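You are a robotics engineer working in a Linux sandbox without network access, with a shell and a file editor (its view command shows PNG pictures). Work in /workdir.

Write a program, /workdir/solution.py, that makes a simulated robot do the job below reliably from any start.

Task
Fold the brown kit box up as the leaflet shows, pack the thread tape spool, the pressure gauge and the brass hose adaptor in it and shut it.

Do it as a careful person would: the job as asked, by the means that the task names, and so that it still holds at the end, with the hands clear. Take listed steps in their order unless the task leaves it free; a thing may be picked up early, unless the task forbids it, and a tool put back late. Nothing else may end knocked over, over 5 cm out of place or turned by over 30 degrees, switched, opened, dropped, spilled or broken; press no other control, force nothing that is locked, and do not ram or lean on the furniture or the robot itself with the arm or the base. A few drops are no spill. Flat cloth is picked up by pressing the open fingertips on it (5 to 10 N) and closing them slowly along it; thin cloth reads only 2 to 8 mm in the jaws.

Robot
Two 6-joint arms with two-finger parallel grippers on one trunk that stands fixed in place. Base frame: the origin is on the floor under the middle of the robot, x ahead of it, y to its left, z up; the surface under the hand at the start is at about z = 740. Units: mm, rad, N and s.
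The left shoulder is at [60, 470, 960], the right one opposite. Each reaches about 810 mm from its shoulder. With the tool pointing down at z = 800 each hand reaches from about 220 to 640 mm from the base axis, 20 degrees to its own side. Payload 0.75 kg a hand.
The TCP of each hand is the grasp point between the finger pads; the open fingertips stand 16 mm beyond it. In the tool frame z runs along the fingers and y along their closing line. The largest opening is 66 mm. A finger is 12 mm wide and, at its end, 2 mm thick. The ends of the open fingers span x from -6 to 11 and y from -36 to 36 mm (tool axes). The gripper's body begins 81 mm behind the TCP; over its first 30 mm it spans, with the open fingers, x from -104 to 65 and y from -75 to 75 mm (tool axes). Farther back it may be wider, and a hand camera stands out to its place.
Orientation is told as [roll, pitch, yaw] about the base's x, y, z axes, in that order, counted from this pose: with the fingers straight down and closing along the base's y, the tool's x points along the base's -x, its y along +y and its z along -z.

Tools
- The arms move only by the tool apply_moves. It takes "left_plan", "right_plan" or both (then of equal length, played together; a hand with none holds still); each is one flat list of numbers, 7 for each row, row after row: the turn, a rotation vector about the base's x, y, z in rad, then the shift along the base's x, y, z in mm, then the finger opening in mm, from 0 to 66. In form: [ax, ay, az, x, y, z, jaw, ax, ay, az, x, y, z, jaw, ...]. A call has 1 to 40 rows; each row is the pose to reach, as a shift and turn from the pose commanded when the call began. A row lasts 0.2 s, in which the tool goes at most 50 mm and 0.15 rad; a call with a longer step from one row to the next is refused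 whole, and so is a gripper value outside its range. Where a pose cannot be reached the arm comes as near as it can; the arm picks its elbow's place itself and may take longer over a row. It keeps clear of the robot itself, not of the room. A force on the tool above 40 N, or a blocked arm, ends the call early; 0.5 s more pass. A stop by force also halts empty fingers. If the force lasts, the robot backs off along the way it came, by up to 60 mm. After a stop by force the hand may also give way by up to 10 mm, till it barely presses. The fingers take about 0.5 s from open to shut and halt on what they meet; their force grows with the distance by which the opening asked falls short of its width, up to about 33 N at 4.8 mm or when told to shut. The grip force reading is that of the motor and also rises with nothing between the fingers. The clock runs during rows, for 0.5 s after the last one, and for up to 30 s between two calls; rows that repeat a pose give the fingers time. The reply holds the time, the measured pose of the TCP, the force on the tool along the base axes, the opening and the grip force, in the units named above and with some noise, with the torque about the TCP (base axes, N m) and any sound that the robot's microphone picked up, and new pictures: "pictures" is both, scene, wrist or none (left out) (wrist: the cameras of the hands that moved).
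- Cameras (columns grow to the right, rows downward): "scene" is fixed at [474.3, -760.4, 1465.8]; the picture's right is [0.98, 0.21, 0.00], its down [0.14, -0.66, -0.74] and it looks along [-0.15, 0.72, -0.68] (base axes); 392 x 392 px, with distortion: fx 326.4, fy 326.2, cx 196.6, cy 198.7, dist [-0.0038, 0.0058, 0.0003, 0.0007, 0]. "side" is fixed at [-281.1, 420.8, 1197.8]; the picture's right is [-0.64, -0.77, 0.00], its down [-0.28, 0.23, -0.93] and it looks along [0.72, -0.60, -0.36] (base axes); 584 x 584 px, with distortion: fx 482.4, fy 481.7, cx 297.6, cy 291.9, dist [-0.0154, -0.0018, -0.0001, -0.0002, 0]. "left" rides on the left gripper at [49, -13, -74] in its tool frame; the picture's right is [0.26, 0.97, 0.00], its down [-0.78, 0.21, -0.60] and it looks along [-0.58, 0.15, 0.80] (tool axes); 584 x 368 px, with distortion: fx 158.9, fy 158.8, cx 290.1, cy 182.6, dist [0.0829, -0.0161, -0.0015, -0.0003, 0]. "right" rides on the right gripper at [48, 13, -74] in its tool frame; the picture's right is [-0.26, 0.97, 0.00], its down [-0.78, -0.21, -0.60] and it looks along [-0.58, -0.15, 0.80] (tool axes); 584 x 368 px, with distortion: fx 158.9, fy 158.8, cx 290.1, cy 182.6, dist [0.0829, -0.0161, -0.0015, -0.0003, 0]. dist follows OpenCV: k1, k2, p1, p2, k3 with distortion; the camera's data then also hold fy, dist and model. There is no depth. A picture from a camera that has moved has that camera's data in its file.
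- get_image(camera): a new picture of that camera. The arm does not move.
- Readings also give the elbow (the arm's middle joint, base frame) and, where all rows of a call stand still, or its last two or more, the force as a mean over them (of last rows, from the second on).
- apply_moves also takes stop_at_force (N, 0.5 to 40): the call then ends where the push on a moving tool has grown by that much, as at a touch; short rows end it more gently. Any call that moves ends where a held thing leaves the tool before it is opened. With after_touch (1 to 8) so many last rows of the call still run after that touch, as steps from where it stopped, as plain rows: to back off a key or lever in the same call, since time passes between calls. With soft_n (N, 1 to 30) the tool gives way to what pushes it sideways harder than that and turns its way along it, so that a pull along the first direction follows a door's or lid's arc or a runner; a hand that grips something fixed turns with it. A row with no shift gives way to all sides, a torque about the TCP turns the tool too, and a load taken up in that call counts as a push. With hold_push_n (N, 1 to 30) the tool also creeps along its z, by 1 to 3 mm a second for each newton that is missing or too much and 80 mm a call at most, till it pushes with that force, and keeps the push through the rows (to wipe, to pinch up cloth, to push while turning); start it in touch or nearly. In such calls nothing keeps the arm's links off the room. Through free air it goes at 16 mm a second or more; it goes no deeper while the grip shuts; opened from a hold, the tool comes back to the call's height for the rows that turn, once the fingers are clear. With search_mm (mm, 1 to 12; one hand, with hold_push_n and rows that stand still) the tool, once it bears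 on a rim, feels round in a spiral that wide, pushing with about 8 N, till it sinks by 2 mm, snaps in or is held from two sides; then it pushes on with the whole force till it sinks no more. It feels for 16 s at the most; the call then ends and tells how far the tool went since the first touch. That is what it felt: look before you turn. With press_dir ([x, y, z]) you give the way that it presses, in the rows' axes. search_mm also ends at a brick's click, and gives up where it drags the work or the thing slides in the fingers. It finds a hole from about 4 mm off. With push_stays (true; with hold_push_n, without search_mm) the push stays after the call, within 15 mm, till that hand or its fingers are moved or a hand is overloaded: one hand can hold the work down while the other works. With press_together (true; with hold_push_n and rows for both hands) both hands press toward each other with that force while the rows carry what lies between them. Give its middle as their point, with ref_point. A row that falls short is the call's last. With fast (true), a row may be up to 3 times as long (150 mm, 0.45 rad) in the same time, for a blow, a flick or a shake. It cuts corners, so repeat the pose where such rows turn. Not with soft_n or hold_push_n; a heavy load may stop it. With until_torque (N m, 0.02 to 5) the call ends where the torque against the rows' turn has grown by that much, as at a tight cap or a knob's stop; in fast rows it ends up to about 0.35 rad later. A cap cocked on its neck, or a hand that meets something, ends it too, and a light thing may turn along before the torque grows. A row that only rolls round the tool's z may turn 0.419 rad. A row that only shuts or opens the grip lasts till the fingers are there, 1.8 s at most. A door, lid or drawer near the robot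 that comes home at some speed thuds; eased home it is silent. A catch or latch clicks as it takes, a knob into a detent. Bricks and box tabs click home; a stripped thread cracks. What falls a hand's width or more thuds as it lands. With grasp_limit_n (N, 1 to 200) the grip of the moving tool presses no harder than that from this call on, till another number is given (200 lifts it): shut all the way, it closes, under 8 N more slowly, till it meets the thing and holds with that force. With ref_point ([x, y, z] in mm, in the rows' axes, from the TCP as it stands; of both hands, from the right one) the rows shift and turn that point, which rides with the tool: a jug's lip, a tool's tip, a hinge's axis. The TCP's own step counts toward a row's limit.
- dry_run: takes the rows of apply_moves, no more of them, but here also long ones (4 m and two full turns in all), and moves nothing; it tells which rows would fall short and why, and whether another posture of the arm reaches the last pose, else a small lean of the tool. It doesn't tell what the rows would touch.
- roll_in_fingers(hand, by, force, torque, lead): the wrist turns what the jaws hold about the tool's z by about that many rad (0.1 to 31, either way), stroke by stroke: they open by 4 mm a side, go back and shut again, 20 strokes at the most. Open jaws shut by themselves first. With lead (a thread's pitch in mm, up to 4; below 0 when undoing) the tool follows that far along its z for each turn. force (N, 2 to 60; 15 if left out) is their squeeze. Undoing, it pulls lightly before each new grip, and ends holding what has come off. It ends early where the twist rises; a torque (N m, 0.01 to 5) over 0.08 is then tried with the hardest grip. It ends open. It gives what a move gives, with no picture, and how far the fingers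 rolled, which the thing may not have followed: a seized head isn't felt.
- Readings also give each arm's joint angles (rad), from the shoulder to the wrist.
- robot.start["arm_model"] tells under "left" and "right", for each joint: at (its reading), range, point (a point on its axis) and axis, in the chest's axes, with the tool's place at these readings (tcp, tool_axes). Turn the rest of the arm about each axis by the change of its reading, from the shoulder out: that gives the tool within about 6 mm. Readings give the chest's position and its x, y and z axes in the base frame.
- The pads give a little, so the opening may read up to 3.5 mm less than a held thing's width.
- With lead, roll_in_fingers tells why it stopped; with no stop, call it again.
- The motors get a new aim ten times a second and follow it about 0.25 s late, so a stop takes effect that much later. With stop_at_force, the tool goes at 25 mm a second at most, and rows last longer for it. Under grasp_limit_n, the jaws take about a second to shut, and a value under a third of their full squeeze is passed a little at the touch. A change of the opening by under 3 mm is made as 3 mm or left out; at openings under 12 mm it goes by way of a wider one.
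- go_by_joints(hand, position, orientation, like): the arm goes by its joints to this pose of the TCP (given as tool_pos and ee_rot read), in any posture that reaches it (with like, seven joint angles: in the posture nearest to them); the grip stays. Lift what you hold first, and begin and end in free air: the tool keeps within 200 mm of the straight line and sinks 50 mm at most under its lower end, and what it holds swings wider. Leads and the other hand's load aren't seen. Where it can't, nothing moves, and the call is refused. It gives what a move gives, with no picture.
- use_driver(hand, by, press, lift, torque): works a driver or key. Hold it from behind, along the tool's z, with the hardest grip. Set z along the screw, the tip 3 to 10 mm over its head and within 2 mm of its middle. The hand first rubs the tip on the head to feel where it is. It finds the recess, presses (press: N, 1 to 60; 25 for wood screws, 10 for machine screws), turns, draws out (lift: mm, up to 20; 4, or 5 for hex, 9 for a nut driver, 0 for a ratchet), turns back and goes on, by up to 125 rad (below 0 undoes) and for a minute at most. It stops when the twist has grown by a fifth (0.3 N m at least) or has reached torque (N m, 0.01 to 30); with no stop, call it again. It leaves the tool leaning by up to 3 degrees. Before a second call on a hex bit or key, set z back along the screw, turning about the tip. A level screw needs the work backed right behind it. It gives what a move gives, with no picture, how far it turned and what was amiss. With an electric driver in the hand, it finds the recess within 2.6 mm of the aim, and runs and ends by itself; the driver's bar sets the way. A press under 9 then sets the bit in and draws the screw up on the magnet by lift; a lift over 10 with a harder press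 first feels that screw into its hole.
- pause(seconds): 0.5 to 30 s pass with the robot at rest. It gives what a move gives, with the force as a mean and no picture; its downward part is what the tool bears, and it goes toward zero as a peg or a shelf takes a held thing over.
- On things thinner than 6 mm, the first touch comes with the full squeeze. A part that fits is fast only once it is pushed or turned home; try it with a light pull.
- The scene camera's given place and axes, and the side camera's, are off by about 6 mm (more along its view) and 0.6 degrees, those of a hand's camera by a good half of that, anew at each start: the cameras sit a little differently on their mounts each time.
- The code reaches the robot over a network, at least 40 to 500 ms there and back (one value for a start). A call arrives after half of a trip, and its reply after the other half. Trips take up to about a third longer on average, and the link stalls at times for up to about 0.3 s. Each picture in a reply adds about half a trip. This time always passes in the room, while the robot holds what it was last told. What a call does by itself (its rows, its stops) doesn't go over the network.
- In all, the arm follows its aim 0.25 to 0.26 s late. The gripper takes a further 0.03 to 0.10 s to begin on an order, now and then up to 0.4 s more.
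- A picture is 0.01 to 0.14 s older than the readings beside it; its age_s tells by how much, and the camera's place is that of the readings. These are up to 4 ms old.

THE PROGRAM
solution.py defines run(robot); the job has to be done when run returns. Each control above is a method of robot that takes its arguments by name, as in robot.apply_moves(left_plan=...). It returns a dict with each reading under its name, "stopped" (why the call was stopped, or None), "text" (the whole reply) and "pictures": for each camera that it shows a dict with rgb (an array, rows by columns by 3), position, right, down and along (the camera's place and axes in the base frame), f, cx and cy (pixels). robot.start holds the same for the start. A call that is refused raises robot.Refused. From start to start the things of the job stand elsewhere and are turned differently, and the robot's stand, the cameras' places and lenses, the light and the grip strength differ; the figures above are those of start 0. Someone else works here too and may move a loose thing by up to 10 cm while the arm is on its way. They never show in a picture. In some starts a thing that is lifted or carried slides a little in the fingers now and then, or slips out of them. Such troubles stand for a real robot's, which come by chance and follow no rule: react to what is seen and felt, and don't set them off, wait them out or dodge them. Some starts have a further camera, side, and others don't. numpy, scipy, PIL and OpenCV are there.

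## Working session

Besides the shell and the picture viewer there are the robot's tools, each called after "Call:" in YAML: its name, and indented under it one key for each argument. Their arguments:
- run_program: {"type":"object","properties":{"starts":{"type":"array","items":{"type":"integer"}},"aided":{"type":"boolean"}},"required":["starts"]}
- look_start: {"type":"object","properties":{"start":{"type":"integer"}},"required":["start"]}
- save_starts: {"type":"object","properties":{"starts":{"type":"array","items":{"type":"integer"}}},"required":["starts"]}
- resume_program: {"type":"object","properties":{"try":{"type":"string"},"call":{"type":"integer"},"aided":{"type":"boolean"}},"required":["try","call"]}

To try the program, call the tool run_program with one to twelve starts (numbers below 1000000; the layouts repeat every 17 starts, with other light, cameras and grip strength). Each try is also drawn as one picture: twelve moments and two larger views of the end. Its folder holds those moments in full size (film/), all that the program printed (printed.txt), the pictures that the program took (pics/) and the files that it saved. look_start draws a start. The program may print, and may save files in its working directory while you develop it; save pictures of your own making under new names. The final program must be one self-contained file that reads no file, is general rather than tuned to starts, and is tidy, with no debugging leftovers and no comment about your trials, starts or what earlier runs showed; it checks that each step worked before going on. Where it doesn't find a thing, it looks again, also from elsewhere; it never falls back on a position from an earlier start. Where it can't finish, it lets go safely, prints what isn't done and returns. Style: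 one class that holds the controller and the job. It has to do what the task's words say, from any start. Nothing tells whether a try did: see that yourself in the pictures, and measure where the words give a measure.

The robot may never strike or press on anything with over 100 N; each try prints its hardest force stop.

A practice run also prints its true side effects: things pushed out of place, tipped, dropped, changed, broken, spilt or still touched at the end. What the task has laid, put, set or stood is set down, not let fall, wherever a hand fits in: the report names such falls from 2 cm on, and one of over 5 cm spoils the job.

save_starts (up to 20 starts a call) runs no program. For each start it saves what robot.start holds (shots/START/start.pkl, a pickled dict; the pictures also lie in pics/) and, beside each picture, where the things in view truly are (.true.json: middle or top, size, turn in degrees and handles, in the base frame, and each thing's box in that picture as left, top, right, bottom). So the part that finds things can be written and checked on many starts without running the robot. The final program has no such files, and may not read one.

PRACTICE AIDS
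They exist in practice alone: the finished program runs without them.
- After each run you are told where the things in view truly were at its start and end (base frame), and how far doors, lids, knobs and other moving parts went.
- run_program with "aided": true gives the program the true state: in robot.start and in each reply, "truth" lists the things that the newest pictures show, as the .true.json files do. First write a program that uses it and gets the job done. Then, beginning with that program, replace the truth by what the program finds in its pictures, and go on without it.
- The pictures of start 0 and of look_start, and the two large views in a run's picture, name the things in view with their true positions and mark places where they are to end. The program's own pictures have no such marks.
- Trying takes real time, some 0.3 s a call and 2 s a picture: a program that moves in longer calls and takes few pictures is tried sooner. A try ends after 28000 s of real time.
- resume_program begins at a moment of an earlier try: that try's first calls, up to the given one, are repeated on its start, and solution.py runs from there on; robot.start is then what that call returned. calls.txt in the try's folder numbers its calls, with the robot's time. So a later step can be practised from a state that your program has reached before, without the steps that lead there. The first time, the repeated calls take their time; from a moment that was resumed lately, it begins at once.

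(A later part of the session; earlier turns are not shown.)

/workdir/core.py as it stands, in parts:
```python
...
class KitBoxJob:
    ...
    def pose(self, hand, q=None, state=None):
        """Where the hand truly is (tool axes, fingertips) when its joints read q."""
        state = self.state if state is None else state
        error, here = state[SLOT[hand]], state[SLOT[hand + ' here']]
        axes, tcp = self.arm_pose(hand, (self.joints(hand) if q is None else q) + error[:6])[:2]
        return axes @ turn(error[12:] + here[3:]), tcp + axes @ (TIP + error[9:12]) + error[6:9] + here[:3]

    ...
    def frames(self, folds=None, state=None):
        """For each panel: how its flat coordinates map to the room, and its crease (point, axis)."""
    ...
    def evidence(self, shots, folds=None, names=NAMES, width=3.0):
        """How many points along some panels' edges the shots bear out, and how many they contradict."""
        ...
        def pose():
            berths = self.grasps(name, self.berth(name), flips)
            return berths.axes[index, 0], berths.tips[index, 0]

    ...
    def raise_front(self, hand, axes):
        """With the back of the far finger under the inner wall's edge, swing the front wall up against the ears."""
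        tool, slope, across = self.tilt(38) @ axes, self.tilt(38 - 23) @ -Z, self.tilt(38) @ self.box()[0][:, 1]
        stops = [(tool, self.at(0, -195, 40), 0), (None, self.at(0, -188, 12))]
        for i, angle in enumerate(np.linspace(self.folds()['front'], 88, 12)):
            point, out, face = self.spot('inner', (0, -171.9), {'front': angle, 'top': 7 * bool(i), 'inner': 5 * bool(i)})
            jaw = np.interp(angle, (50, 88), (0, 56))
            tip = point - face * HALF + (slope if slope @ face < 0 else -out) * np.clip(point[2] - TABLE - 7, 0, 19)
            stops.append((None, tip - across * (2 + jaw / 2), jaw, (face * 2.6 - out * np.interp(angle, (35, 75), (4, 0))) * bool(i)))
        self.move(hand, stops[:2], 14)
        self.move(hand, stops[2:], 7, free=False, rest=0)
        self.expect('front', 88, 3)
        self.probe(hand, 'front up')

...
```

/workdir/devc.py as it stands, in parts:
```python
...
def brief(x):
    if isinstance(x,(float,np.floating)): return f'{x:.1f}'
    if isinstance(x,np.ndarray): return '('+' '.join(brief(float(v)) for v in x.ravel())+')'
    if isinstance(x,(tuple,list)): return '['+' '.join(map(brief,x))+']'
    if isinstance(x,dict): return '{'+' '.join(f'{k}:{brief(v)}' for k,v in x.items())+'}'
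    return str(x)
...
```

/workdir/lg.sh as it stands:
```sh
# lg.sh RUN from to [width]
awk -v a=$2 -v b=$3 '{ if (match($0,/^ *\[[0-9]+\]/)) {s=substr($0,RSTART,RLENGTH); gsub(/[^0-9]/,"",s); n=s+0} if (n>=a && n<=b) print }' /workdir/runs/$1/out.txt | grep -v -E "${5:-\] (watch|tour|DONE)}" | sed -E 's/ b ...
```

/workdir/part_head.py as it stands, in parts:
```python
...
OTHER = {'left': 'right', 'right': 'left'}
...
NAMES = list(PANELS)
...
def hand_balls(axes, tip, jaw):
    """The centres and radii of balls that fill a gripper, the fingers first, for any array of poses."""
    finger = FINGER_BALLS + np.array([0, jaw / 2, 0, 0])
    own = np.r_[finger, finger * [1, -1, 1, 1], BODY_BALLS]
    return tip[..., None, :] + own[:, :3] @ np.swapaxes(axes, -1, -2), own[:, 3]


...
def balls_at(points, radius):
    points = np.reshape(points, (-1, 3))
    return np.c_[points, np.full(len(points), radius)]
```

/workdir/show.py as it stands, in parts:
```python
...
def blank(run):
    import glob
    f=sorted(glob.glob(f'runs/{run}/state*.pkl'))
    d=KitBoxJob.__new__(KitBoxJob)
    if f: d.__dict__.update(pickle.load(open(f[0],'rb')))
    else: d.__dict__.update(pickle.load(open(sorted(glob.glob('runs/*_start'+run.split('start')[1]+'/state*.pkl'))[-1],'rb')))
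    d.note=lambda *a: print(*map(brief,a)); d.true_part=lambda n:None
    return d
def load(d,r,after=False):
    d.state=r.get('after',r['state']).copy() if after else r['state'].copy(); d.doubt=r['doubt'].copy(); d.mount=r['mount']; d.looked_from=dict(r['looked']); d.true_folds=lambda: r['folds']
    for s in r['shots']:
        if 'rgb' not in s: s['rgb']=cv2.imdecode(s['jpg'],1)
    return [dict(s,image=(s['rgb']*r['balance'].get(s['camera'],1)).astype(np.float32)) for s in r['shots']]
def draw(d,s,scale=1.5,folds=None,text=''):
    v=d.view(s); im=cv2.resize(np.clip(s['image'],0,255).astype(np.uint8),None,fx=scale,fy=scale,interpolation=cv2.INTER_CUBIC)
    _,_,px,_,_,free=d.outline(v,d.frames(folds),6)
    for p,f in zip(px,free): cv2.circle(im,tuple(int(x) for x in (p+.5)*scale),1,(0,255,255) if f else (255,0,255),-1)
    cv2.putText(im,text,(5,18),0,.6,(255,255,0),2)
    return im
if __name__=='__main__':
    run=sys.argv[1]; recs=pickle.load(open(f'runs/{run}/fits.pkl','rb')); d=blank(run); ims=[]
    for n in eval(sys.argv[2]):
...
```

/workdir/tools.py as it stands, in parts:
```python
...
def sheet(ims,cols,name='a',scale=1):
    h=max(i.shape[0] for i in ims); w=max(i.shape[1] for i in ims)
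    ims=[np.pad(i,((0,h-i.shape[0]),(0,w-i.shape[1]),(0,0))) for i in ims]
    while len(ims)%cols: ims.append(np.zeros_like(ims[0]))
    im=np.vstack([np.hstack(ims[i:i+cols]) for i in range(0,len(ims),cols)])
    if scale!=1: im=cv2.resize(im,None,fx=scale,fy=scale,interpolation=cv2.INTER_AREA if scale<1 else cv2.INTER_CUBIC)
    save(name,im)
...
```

View /workdir/v/a.png

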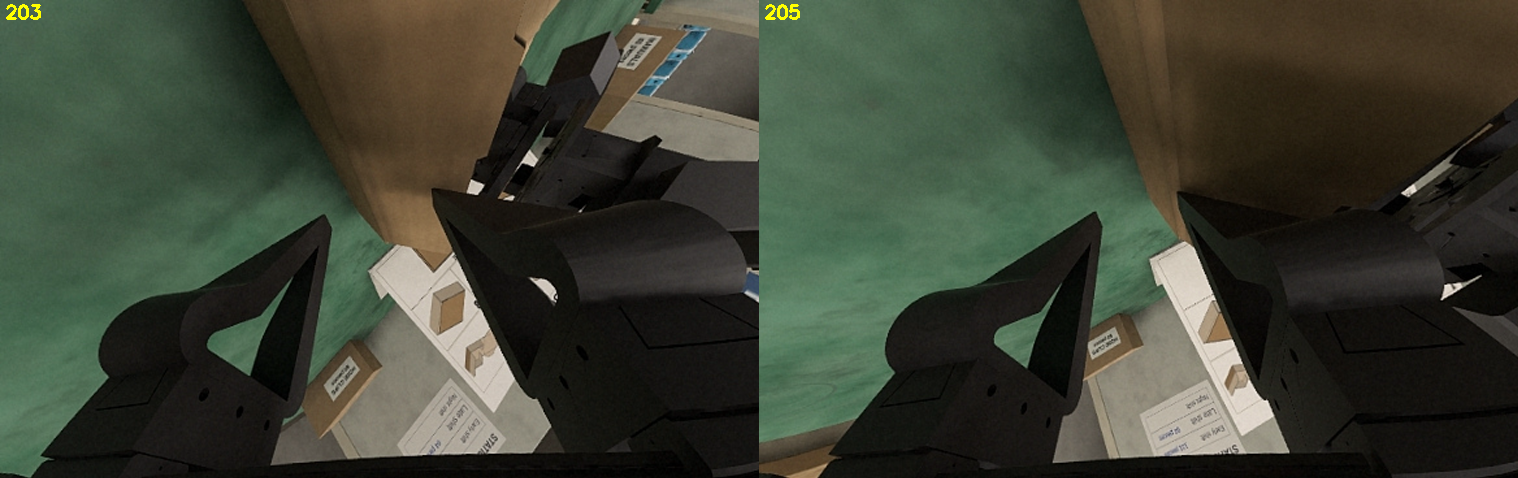

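```bash
cd /workdir; cat > t24.py <<'E'
from show import *
import glob
for run in sorted(glob.glob('runs/06[2-9]_*')+glob.glob('runs/05[89]_*')):
    run=run[5:]; recs=pickle.load(open(f'runs/{run}/fits.pkl','rb')); d=blank(run)
    for i,r in enumerate(recs):
        if r.get('tag')=='front up':
            d.state=r['state']; s=r['shots'][0]; h=OTHER[s['camera']]; axes,tip=d.pose(h,s['q'][h]); c,rad=hand_balls(axes,tip,0)
            gaps=[]
            for total in (0,20,40,60,80,100,114):
                top=min(total*.8,94); p,_,_,o=d.rim(d.frames({'front':90,'top':top,'inner':total-top}),6)
                gaps.append(float(d.gap(c,rad,balls_at(p[o==NAMES.index('inner')],0))))
            nxt=[x for x in recs[i:] if x.get('tag')=='rolled'][:1]
            B,t=d.box()
            print(run,r['n'],h,brief((tip-t)@B),'z',(B.T@axes[:,2]).round(2).tolist(),'x',(B.T@axes[:,0]).round(2).tolist(),np.round(gaps),[x['folds'].get(k) for x in nxt for k in ('top','inner')])
            break
E
python3 t24.py; sed -n 140,268p part_head.py
```

```text
058_start0 179 right (1.9 -0.1 1.4) z [0.0, -0.5, -0.87] x [0.5, -0.75, 0.43] [55. 37. 23. 18. 19. 16. 16.] [97.3, 17.9]
058_start13 236 left (-22.4 14.7 -0.4) z [-0.26, -0.42, -0.87] x [-0.52, 0.82, -0.24] [38. 24. 18. 25. 24. 23. 26.] [89.6, 31.8]
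058_start16 193 left (2.8 0.9 0.1) z [0.01, -0.5, -0.87] x [-0.5, -0.76, 0.43] [56. 38. 23. 18. 20. 17. 17.] [97.4, 17.1]
058_start2 153 left (1.6 1.1 -0.9) z [0.0, -0.5, -0.87] x [-0.51, -0.75, 0.43] [56. 38. 23. 17. 20. 17. 18.] [97.5, 17.5]
058_start6 203 left (-3.8 12.8 -1.0) z [0.01, -0.5, -0.87] x [0.5, 0.75, -0.43] [57. 44. 39. 37. 27. 24. 26.] [97.9, 16.3]
058_start9 173 left (-0.2 2.1 1.7) z [0.0, -0.5, -0.87] x [-0.5, -0.75, 0.43] [57. 39. 25. 20. 21. 18. 18.] [97.8, 15.8]
059_start1 160 left (0.8 2.5 1.7) z [0.0, -0.5, -0.87] x [-0.5, -0.75, 0.43] [57. 39. 25. 20. 21. 18. 19.] [97.6, 16.7]
059_start10 239 left (21.9 2.4 -0.2) z [-0.17, -0.29, -0.94] x [0.98, -0.01, -0.17] [24.  9.  4.  4.  1.  0.  7.] [98.1, 18.3]
059_start11 195 left (-25.0 11.7 -0.2) z [-0.26, -0.42, -0.87] x [-0.51, 0.82, -0.25] [35. 21. 17. 24. 22. 20. 23.] [98.2, 17.7]
059_start15 173 right (-1.2 1.7 1.5) z [-0.01, -0.5, -0.87] x [0.49, -0.76, 0.43] [57. 39. 24. 19. 20. 18. 18.] [96.7, 21.4]
059_start4 232 left (-18.9 11.4 1.5) z [-0.25, -0.42, -0.87] x [-0.53, 0.81, -0.24] [37. 23. 19. 26. 21. 20. 23.] [98.3, 18.1]
059_start5 206 right (-1.3 13.9 0.3) z [-0.0, -0.34, -0.94] x [0.49, 0.82, -0.3] [36. 26. 26. 24. 18. 17. 22.] [98.2, 18.6]
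059_start7 161 right (-0.0 3.6 -0.5) z [0.0, -0.49, -0.87] x [0.49, -0.76, 0.42] [57. 39. 24. 19. 22. 19. 20.] [98.3, 14.8]
059_start8 165 left (0.4 13.9 0.6) z [-0.0, -0.49, -0.87] x [0.5, 0.75, -0.43] [59. 45. 41. 37. 27. 25. 27.] [97.6, 17.0]
062_start20 194 left (22.8 18.0 -0.5) z [-0.08, -0.15, -0.99] x [-1.0, -0.01, 0.09] [21.  5. -1.  8.  5.  7. 16.] [98.2, 20.4]
062_start21 270 left (4.4 24.2 -0.0) z [-0.0, -0.33, -0.94] x [-0.5, 0.82, -0.29] [43. 31. 29. 34. 28. 27. 32.] [97.9, 14.0]
062_start22 210 right (-0.1 13.3 -2.9) z [-0.04, -0.3, -0.95] x [0.5, -0.83, 0.24] [46. 28. 12.  7. 18. 19. 23.] [97.9, 15.5]
062_start27 203 left (22.9 14.2 -1.2) z [-0.08, -0.15, -0.99] x [-1.0, -0.02, 0.09] [17.  1. -3.  4.  1.  3. 12.] [22.7, -5.8]
062_start28 222 left (21.6 5.1 0.0) z [-0.17, -0.29, -0.94] x [-0.98, 0.01, 0.17] [26. 11.  5.  7.  3.  3.  9.] [98.8, 19.8]
062_start29 210 left (-0.5 12.5 -0.4) z [-0.0, -0.49, -0.87] x [-0.5, -0.75, 0.43] [67. 49. 34. 27. 31. 28. 29.] [98.0, 15.9]
062_start32 157 right (4.1 24.9 -1.7) z [0.0, -0.34, -0.94] x [-0.5, 0.81, -0.3] [44. 32. 29. 35. 29. 27. 33.] [98.4, 15.9]
    return (matrix @ np.asarray(v, float)[..., None])[..., 0]


def wrap(angle):
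    return (angle + np.pi) % (2 * np.pi) - np.pi


def leaning(toward, tilt, roll=0):
    """The tool tilted so that it points down and toward an azimuth, rolled first (degrees)."""
    a = np.radians(toward)
    return turn(np.radians(tilt) * np.array([np.sin(a), -np.cos(a), 0])) @ about(2, np.radians(roll)) @ DOWN


def project(view, points):
    """Pixels of points in a view; points behind the lens land far outside the picture."""
    p = (points - view['eye']) @ view['axes']
    depth = np.maximum(p[..., 2], 1e-3)
    x, y = p[..., 0] / depth, p[..., 1] / depth
    k1, k2, p1, p2, _ = view['dist']
    r2 = np.minimum(x * x + y * y, 6)
    gain = 1 + k1 * r2 + k2 * r2 * r2
    u = (x * gain + 2 * p1 * x * y + p2 * (r2 + 2 * x * x)) * view['f'] + view['cx']
    v = (y * gain + p1 * (r2 + 2 * y * y) + 2 * p2 * x * y) * view['fy'] + view['cy']
    return np.where(((p[..., 2] < 1) | (r2 > 5))[..., None], -1e3, np.stack([u, v], -1))


def sample(image, pixels):
    pixels = np.asarray(pixels, np.float32)
    return cv2.remap(image, pixels[..., 0], pixels[..., 1], cv2.INTER_LINEAR)


def colours(image):
    """Which pixels of a balanced picture show which stuff."""
    r, g, b = np.moveaxis(image, -1, 0)
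    warm, yellow = (r - g) / (r + g + 8), (g - b) / (g + b + 8)
    return {'mat': (warm < -.08) & (yellow > .02) & (g > 28),
            'card': (warm > .02) & (yellow > .07) & (abs(yellow - warm - .02) < .1) & (r > 42),
            'brass': (warm > -.025) & (yellow - warm > np.where(g > 205, .07, .13)) & (yellow > .06) & (r > 60),
            'red': (warm - yellow > .14) & (r > 80),
            'white': (b > 135) & (abs(warm) < .06) & (yellow < .06)}


def grid(*ticks):
    """All combinations of the values in some lists, one to a row."""
    return np.stack(np.meshgrid(*ticks, indexing='ij'), -1).reshape(-1, len(ticks)).astype(float)


def ring(radius, height, count=12):
    return about(2, np.arange(count) * 2 * np.pi / count) @ [radius, 0, height]


def evenly(corners, count):
    """Points at even steps along the lines through some corners."""
    along = np.cumsum(np.linalg.norm(np.diff(corners, axis=0, prepend=corners[:1]), axis=1))
    return np.stack([np.interp(np.linspace(0, along[-1], count), along, column) for column in corners.T], 1)


def placed(points, places):
    """Points of a thing as they lie in the room when it stands on the table at places (x, y, yaw)."""
    places = np.asarray(places, float)
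    return points @ np.swapaxes(about(2, places[..., 2]), -1, -2) + (places * [1, 1, 0] + TABLE * Z)[..., None, :]


def best_place(score, middle, span, step, rounds=3):
    """Search a grid of places (x, y, yaw) for the highest score, then finer ones around it."""
    span, step = np.array(span, float), np.array(step, float)
    for _ in range(rounds):
        places = middle + grid(*[np.arange(-round(a / b), round(a / b) + 1) * b for a, b in zip(span, step)])
        scores = np.concatenate([score(some) for some in np.array_split(places, len(places) // 2000 + 1)])
        middle, span, step = places[scores.argmax()], np.minimum(span, step * 4 / 3), step / 3
    return middle, scores.max()


def peak(values, index):
    """The offset from an index to the top of the parabola through its neighbours, row by row."""
    rows = np.arange(len(index))
    a, b, c = (values[rows, index + k] for k in (-1, 0, 1))
    return np.clip((a - c) / np.minimum(2 * (a - 2 * b + c), -1e-6), -1, 1)


# The ways to hold the tool that the planner picks from, in the box frame: (toward, tilt, roll).
STANCES = np.array([(toward, tilt, roll) for tilt in (0, 10, 20, 30, 40, 50)
                    for toward in (range(0, 360, 30) if tilt else [0]) for roll in range(0, 360, 30)], float)
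STANCE_AXES = np.array([leaning(*stance) for stance in STANCES])

# The ways in which a hand might do a step: for each, the tool's axes and the fingertips at some
# poses, and how much it is disliked. Touching says that the fingers are meant to meet the card;
# push is the force that the hand exerts at the first pose; at so many last poses it works alone;
# and the panels that it takes along are not in its way.
Track = namedtuple('Track', 'axes tips jaw dislike touching push alone takes', defaults=[np.zeros(3), 0, ()])


def track(axes, tips, jaw, dislike, touching=True):
    tips = np.broadcast_to(tips, (len(axes),) + np.shape(tips)[-2:])
    axes = np.broadcast_to(axes if axes.ndim == 4 else axes[:, None], tips.shape + (3,))
    return Track(axes, tips, jaw, dislike + np.zeros(len(axes)), touching)


def carried(ways, start, goal):
    """A track as it goes along with a thing from one place (x, y, yaw) to another, or to many."""
    goal = np.asarray(goal)[..., None, None, :]
    swing = about(2, goal[..., 2] - start[2])
    return ways._replace(axes=swing @ ways.axes, tips=apply(swing, ways.tips - start * [1, 1, 0]) + goal * [1, 1, 0],
                         push=swing[..., 0, 0, :, :] @ ways.push)


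def in_company(ways):
    """A track without the poses at which the other hand has left."""
    count = ways.tips.shape[-2] - ways.alone
    return ways._replace(axes=ways.axes[..., :count, :, :], tips=ways.tips[..., :count, :], alone=0)


def hand_balls(axes, tip, jaw):
    """The centres and radii of balls that fill a gripper, the fingers first, for any array of poses."""
    finger = FINGER_BALLS + np.array([0, jaw / 2, 0, 0])
    own = np.r_[finger, finger * [1, -1, 1, 1], BODY_BALLS]
    return tip[..., None, :] + own[:, :3] @ np.swapaxes(axes, -1, -2), own[:, 3]


def likeness(q, postures):
    """How much like some postures an arm stands, for any array of joint angles."""
    return sum((np.exp(-np.linalg.norm((q - other) * [2, 2, 2, 1.5, 1.5, .7], axis=-1)) for other in postures), np.zeros(q.shape[:-1]))


def balls_at(points, radius):
    points = np.reshape(points, (-1, 3))
    return np.c_[points, np.full(len(points), radius)]
```

```bash
cd /workdir; grep -h "rolled" runs/0{58,59,62}*/out.txt | sed -E 's/.*miss (\([^)]*\)).*jaw ([0-9.]+).*/\1 \2/' | tr '\n' ';' | cut -c1-2500; echo; sh lg.sh 062_start22 474 610 230 '\] (watch|tour|DONE|search|part)' | sed -E 's/ F \([^)]*\)//' | head -64
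```

```text
(2.8 -0.6 -3.8) 42.8;(4.5 -1.4 -5.1) 42.7;(-3.8 0.3 -6.9) 41.7;(-3.0 -1.1 -5.7) 42.7;(-2.0 -0.7 -1.3) 41.9;(-1.8 -4.2 -7.2) 43.2;(-2.9 -3.3 -6.4) 43.8;(-2.6 -1.1 -2.1) 43.6;(-3.0 -2.3 -5.0) 42.8;(-2.9 -3.2 -6.3) 42.8;(-4.4 -0.5 -3.4) 43.2;(-3.6 -2.2 -6.5) 42.7;(-5.2 -0.6 -7.9) 42.4;(-4.9 0.8 -2.1) 43.6;(-3.4 -1.7 -4.5) 43.1;(-4.1 -2.7 -6.2) 43.3;(-5.4 0.7 -2.0) 42.0;(-2.8 -2.1 -6.1) 42.0;(-4.3 -2.6 -5.9) 43.2;(-2.9 -0.4 -5.2) 43.2;(-1.5 0.1 -7.6) 43.0;(-2.2 0.8 -5.3) 43.5;(-4.1 0.7 -6.5) 42.8;(-3.5 -0.6 -5.9) 43.0;(3.1 -1.2 -3.8) 43.2;(3.9 -1.0 -3.2) 41.8;(3.2 -1.4 -5.4) 43.2;(6.2 -1.1 -7.1) 42.8;(-5.4 0.8 -5.1) 42.1;(-4.7 -0.7 -7.0) 42.6;(-3.1 -0.8 -7.4) 43.2;(2.2 -0.7 -6.0) 42.2;(2.8 -0.7 -4.3) 41.2;(1.3 -2.7 -5.7) 43.1;(1.9 -2.3 -5.0) 42.8;(1.8 0.6 -1.5) 41.6;(1.7 -2.0 -5.1) 41.3;(2.8 -1.7 -5.6) 42.6;(2.9 -2.4 -5.5) 42.6;(-1.3 0.0 -1.0) 42.4;(-1.4 -2.6 -5.4) 43.3;(-1.4 -3.3 -6.1) 43.0;(-3.8 2.0 -5.8) 42.2;(-5.0 -0.6 -5.2) 42.8;(-3.5 -0.7 -6.0) 40.8;(-4.0 -1.5 -7.7) 42.8;(-3.7 2.0 -3.3) 43.4;(-4.7 0.8 -7.0) 42.6;(-5.0 0.5 -7.5) 43.0;(2.2 -1.0 -2.6) 42.9;(2.7 -2.2 -5.5) 42.9;(3.2 -3.7 -6.0) 41.4;(16.4 -37.6 16.6) 42.3;(-7.3 0.7 -11.3) 43.0;(-6.6 -1.9 -11.1) 43.0;(-5.7 -2.1 -11.3) 43.2;(-5.4 -0.6 -11.3) 43.2;(-4.1 0.5 -5.7) 42.3;(-4.5 -0.5 -4.2) 43.7;(-4.4 -1.4 -7.1) 42.8;(-3.7 -1.2 -1.9) 42.4;(-4.6 -0.9 -3.5) 42.9;(-1.6 -2.3 -6.4) 43.2;(2.5 0.8 -2.2) 42.8;(1.5 -3.9 -6.3) 42.0;(2.3 -1.4 -5.7) 42.4;

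[474] lies gauge (58.4 27.1) [23 37.1]
== state 474 pack the gauge t 1423.9 cpu 159
[474] team 1.6 left [6 8]
[482] up l tip (-1.7 48.8 103.9) miss (-1.7 -0.8 -1.9) jaw 0 (6.1 -0.1 0.9) {back:[90.5 50] lid:[17.9 12] back ear+:[90 90.9] back ear-:[90.1 88]}
[484] cradle l tip (-3.9 49.5 53) miss (-3.9 -1.8 -3.8) jaw 57.7 (6.1 -1.1 0.9) {lid:[56.6 12]}
[486] over flap r tip (0.2 -109.6 123.4) miss (-1 0.6 -0.6) jaw 0 (4.6 0.1 0.9) {lid:[57.3 64.9]}
[489] in r tip (-3.2 -47.7 55.6) miss (-3.2 5.6 1.8) jaw 0 (3.6 0.1 0.9) {back:[86.1 84.5] lid:[78.5 64.9] flap:[109.8 59.3]}
[491] out r tip (-2.9 -96.6 68.5) miss (0.3 1.1 0.9) jaw 0 (3.6 -0.9 0.9) {lid:[81.5 64.9] flap:[93.5 59.3]}
[493] 84 l tip (-1.9 47.2 30.3) miss (-1.8 2.2 -8.4) jaw 57.7 (4.6 -0.9 0.9) {lid:[93.9 64.9] flap:[85.8 59.3]}
[496] home r tip (-0.7 -45.2 48.4) miss (-0.7 -3.2 -4.6) jaw 0 (4.6 -0.9 -0.1) {}
[501] lid (100.9 158.7 124.8 -10.1 -80.8 -238.8 -123.9 -93.8 -80.8 -102.9 -119.8 -112.1) [87.7 94.2 85.5]
[502] lid (176.8 216.6 149.6 40.3 -246.3 -378.5 -258.6 -231.6 -223.6 -264.6 -288 -369.8) [87.7 94.2 85.5]
[502] AGAIN shut the lid
[502] team 1.6 left [6 8]
[508] up l tip (-5.7 41.6 105.2) miss (-6.6 -6.8 -0.7) jaw 0 (6.1 -2 0.6) {}
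[510] cradle l tip (-7.4 50.6 47.4) miss (-7.2 -0.8 -9.4) jaw 57 (6.1 -2 0.6) {}
[512] over flap r tip (1.4 -110.2 127.1) miss (0.5 0.3 1.7) jaw 0 (5 -1.2 0.7) {lid:[94.2 59.2] flap:[85.6 56]}
[515] in r tip (-4.9 -43.7 60.1) miss (-4.9 9.5 6.3) jaw 0 (5 2.8 -0.3) {}
[517] out r tip (-3.8 -92.2 71.6) miss (1.1 1.5 -0.5) jaw 0 (5 2.8 -0.3) {}
[519] 84 l tip (-7.3 45.6 29.3) miss (-7.2 0.6 -9.4) jaw 57.4 (5 2.8 -0.3) {back:[88.9 89.5]}
[522] home r tip (-2 -44.4 48.1) miss (-2 -2.4 -4.9) jaw 0 (4 2.8 -0.3) {}
[527] lid (86.1 154 116.2 -8 -68.3 -238.3 -126.5 -96.5 -76.5 -101.2 -115.2 -107.9) [87.7 94.8 85]
[528] lid (160.1 214.6 137.8 58.7 -222.6 -378.8 -264.9 -237.9 -221.9 -260.6 -283.6 -366.3) [87.7 94.8 85]
[528] AGAIN shut the lid
[528] team 1.6 left [6 8]
[534] up l tip (-6 40.3 104.5) miss (-6.2 -8 -1.4) jaw 0 (5.5 -1.8 -0.2) {}
[536] cradle l tip (-5.1 50.4 48.3) miss (-4.8 -0.9 -8.5) jaw 57 (5.5 -2.8 -0.2) {}
[538] over flap r tip (0.3 -111 126.9) miss (-0.4 0.1 1.8) jaw 0 (4.8 -0.6 -0.1) {lid:[94.7 59.5] flap:[85 53.7]}
[541] in r tip (-6.8 -44 59.2) miss (-6.8 9.3 5.4) jaw 0 (4.8 2.4 -0.1) {}
[543] out r tip (-6.5 -94.2 71.2) miss (0.3 -0.1 -0) jaw 0 (4.8 2.4 -0.1) {}
[545] 84 l tip (-6.9 46.9 29.4) miss (-6.7 1.9 -9.3) jaw 57.4 (4.8 2.4 -0.1) {}
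[548] home r tip (-1.3 -44.3 48.9) miss (-1.3 -2.3 -4.1) jaw 0 (4.8 2.4 -0.1) {}
[553] lid (94.3 148.5 113.5 -8.8 -78.4 -230.6 -92.7 -93.1 -76.1 -101.2 -115.8 -146.8) [87.7 95.1 84.7]
[554] lid (167.8 213.5 138.4 22.9 -253.2 -395.5 -251.6 -258 -249 -285.1 -307.8 -422.7) [87.7 95.1 84.7]
[554] AGAIN shut the lid
[554] team 1.6 left [6 8]
[562] up l tip (-6.7 38.7 105.9) miss (-6.3 -8.6 0) jaw 0 (5.9 -0.2 -0.1) {}
[564] cradle l tip (-5.3 49.2 49.1) miss (-5.2 -2.2 -7.7) jaw 57.4 (5.9 -0.2 -0.1) {}
[566] over flap r tip (-0.2 -109.6 125.4) miss (-0.6 0.8 0.2) jaw 0 (5.3 -0 0.1) {lid:[95 59.5] flap:[84.7 52]}
[569] in r tip (-5.9 -44.1 59.1) miss (-5.9 9.2 5.3) jaw 0 (5.3 4 0.1) {}
[571] out r tip (-6.6 -93.9 71.2) miss (-0.7 0.2 0.1) jaw 0 (5.3 5 0.1) {}
[573] 84 l tip (-6 45.5 29.8) miss (-5.9 0.6 -8.9) jaw 57.7 (5.3 5 0.1) {}
[576] home r tip (-1.9 -44.9 47.7) miss (-1.9 -2.9 -5.3) jaw 0 (5.3 5 0.1) {}
[581] lid (89.1 152.4 99 -7 -85.4 -233.9 -97.7 -87.2 -74.2 -109 -115.7 -111.4) [87.7 95 84.8]
[582] lid (164.1 214.1 135.2 58.7 -280.3 -424 -291.8 -282.3 -274.3 -325.1 -339.8 -420) [87.7 95 84.8]
[582] AGAIN shut the lid
[582] team 1.6 left [6 8]
[588] up l tip (-7.5 40.7 106.2) miss (-7.2 -7.9 0.4) jaw 0 (4.4 -0.9 0.3) {}
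[590] cradle l tip (-6.2 50.3 50) miss (-6.3 -1.1 -6.9) jaw 56.6 (4.4 -0.9 0.3) {}
[592] over flap r tip (-0.5 -111.6 126.3) miss (-0.5 -0.1 1.2) jaw 0 (4.2 0.4 0.5) {lid:[94.9 59.2] flap:[84.8 50.5]}
[595] in r tip (-6.9 -43.3 59.1) miss (-6.9 10 5.3) jaw 0 (5.2 3.4 -0.5) {}
[597] out r tip (-6.8 -92.3 72.8) miss (0.1 1 1.7) jaw 0 (5.2 4.4 -0.5) {}
[599] 84 l tip (-6.9 46.8 30.6) miss (-7.1 1.8 -8.1) jaw 57 (5.2 4.4 -0.5) {}
[602] home r tip (-1 -43.7 48.7) miss (-1 -1.7 -4.3) jaw 0 (4.2 4.4 -0.5) {}
[607] lid (309 140.8 78.8 172.5 190.5 -128.4 -145 -8.8 6.2 19.3 16.7 10.4) [87.7 94.9 84.9]
[608] lid (374.1 196 146.6 261.6 17.6 -334.9 -344.6 -208.4 -203.4 -215.2 -246.8 -321.2) [87.7 94.9 84.9]
== state 608 shut the lid t 1768.5 cpu 174
```

```bash
cd /workdir; cat > t25.py <<'E'
from show import *
run=sys.argv[1]; recs=pickle.load(open(f'runs/{run}/fits.pkl','rb')); d=blank(run); ims=[]
for n in eval(sys.argv[2]):
    rs=[r for r in recs if r['n']==n and r['kind']=='fit']
    for r in rs[:2]:
        sh=load(d,r,True); im=draw(d,sh[0],2.2,text=f"{n} {brief(d.evidence(sh))}"); ims.append(im[:500,250:1050])
tools.sheet(ims,2)
E
python3 t25.py 062_start22 "[501,502]"; grep -h "\] lid" runs/0{58,59,62}*/out.txt | cut -c1-120 | tail -22
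```

```text
[463] out r tip (-8.2 -89.0 68.8) miss (-0.3 1.0 1.2) F (7.4 3.9 -4.9) jaw 0.0 box (416.0 -59.5 5.8) (-1.0 -2.5 -0.2) {b
[473] lid (120.8 103.1 58.3 -52.6 -104.0 -180.2 -66.7 -30.9 -48.9 -47.9 -60.2 -67.9) [87.7 95.0 84.8]
[474] lid (293.7 162.1 56.8 54.1 -35.3 -437.7 -363.5 -224.7 -240.7 -247.4 -261.2 -269.2) [87.7 95.0 84.8]
[112] turned r tip (59.1 -31.0 36.4) miss (-3.6 0.1 -1.3) F (-1.8 13.2 -6.9) jaw 2.0 box (400.3 2.9 -53.0) (4.3 -5.1 1.0
[117] inspected front ear+ r tip (5.0 -60.0 122.5) miss (-2.4 -0.6 -0.7) F (6.4 -7.6 0.1) jaw 0.0 box (395.5 4.9 -54.3) 
[134] turned r tip (-58.3 -28.8 36.9) miss (4.4 2.3 -0.7) F (1.5 3.8 -0.2) jaw 2.0 box (425.2 -1.2 -40.5) (-0.8 -3.2 -0.
[139] inspected front ear- r tip (6.6 -39.0 121.0) miss (0.5 -0.2 -0.5) F (2.6 9.9 -2.7) jaw 0.0 box (427.1 -0.5 -40.4) 
[404] lifted l tip (-0.1 150.6 166.2) miss (-0.1 -0.6 0.0) F (-9.4 10.2 -2.9) jaw 2.0 box (413.9 -30.9 -10.0) (-0.1 -1.9
[408] inspected back l tip (-5.0 232.3 196.1) miss (-0.7 0.2 -1.2) F (7.6 -0.9 -0.8) jaw 0.0 box (411.5 -30.2 -10.0) (-2
[460] up l tip (-4.7 45.4 104.0) miss (-4.7 -4.1 -1.9) F (-8.2 7.5 1.7) jaw 0.0 box (417.4 -59.4 -9.0) (-0.6 -3.4 0.0) {
[467] in r tip (-5.3 -45.2 56.3) miss (-5.3 8.1 2.5) F (2.4 -2.1 3.3) jaw 0.0 box (415.7 -59.0 -9.2) (-4.3 -3.0 -0.2) {b
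[479] lid (169.8 156.9 119.7 19.6 20.0 -168.0 -83.7 -49.0 -56.0 -73.6 -81.9 -95.3) [87.7 95.3 84.3]
[480] lid (198.3 202.4 148.1 74.9 -98.4 -345.1 -264.8 -233.1 -241.1 -284.7 -309.0 -360.4) [87.7 95.3 84.3]
[481] lid (468.5 399.8 129.4 62.6 46.0 -372.0 -322.5 -269.4 -269.4 -322.8 -356.5 -419.0) [87.7 95.3 84.3]
[87] turned l tip (61.7 -26.6 35.0) miss (-0.9 4.5 -2.7) F (-12.2 -0.7 -4.6) jaw 1.8 box (463.2 42.9 128.8) (2.2 -0.1 -0
[92] inspected front ear+ r tip (-23.2 31.5 78.2) miss (-1.8 0.3 -0.6) F (0.6 7.3 3.5) jaw 0.0 box (457.7 42.5 129.8) (-
[332] lifted l tip (-0.6 150.3 165.5) miss (-0.6 -0.4 -0.4) F (-5.6 7.5 -3.2) jaw 1.8 box (334.8 16.3 -3.4) (2.8 -2.7 -0
[336] inspected back l tip (9.0 236.0 196.2) miss (-1.3 0.5 0.7) F (6.4 -2.7 -0.2) jaw 0.0 box (331.9 17.0 -3.2) (0.9 -2
[387] up l tip (-2.7 47.2 103.9) miss (-2.6 -2.4 -2.0) F (-4.0 6.9 2.7) jaw 0.0 box (335.6 -12.3 -2.6) (1.6 -1.3 1.4) {b
[394] in r tip (-5.2 -46.8 56.5) miss (-5.2 6.5 2.7) F (0.8 -2.0 2.8) jaw 0.0 box (332.2 -12.6 -3.1) (-2.8 -2.6 -0.1) {b
[406] lid (207.3 93.7 63.0 -39.2 26.0 -84.1 -153.3 -163.8 -62.8 -72.8 -78.8 -85.5) [87.7 95.1 84.7]
[407] lid (266.0 143.2 107.4 45.1 -123.5 -213.3 -287.5 -308.0 -210.0 -239.5 -248.5 -291.7) [87.7 95.1 84.7]
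```

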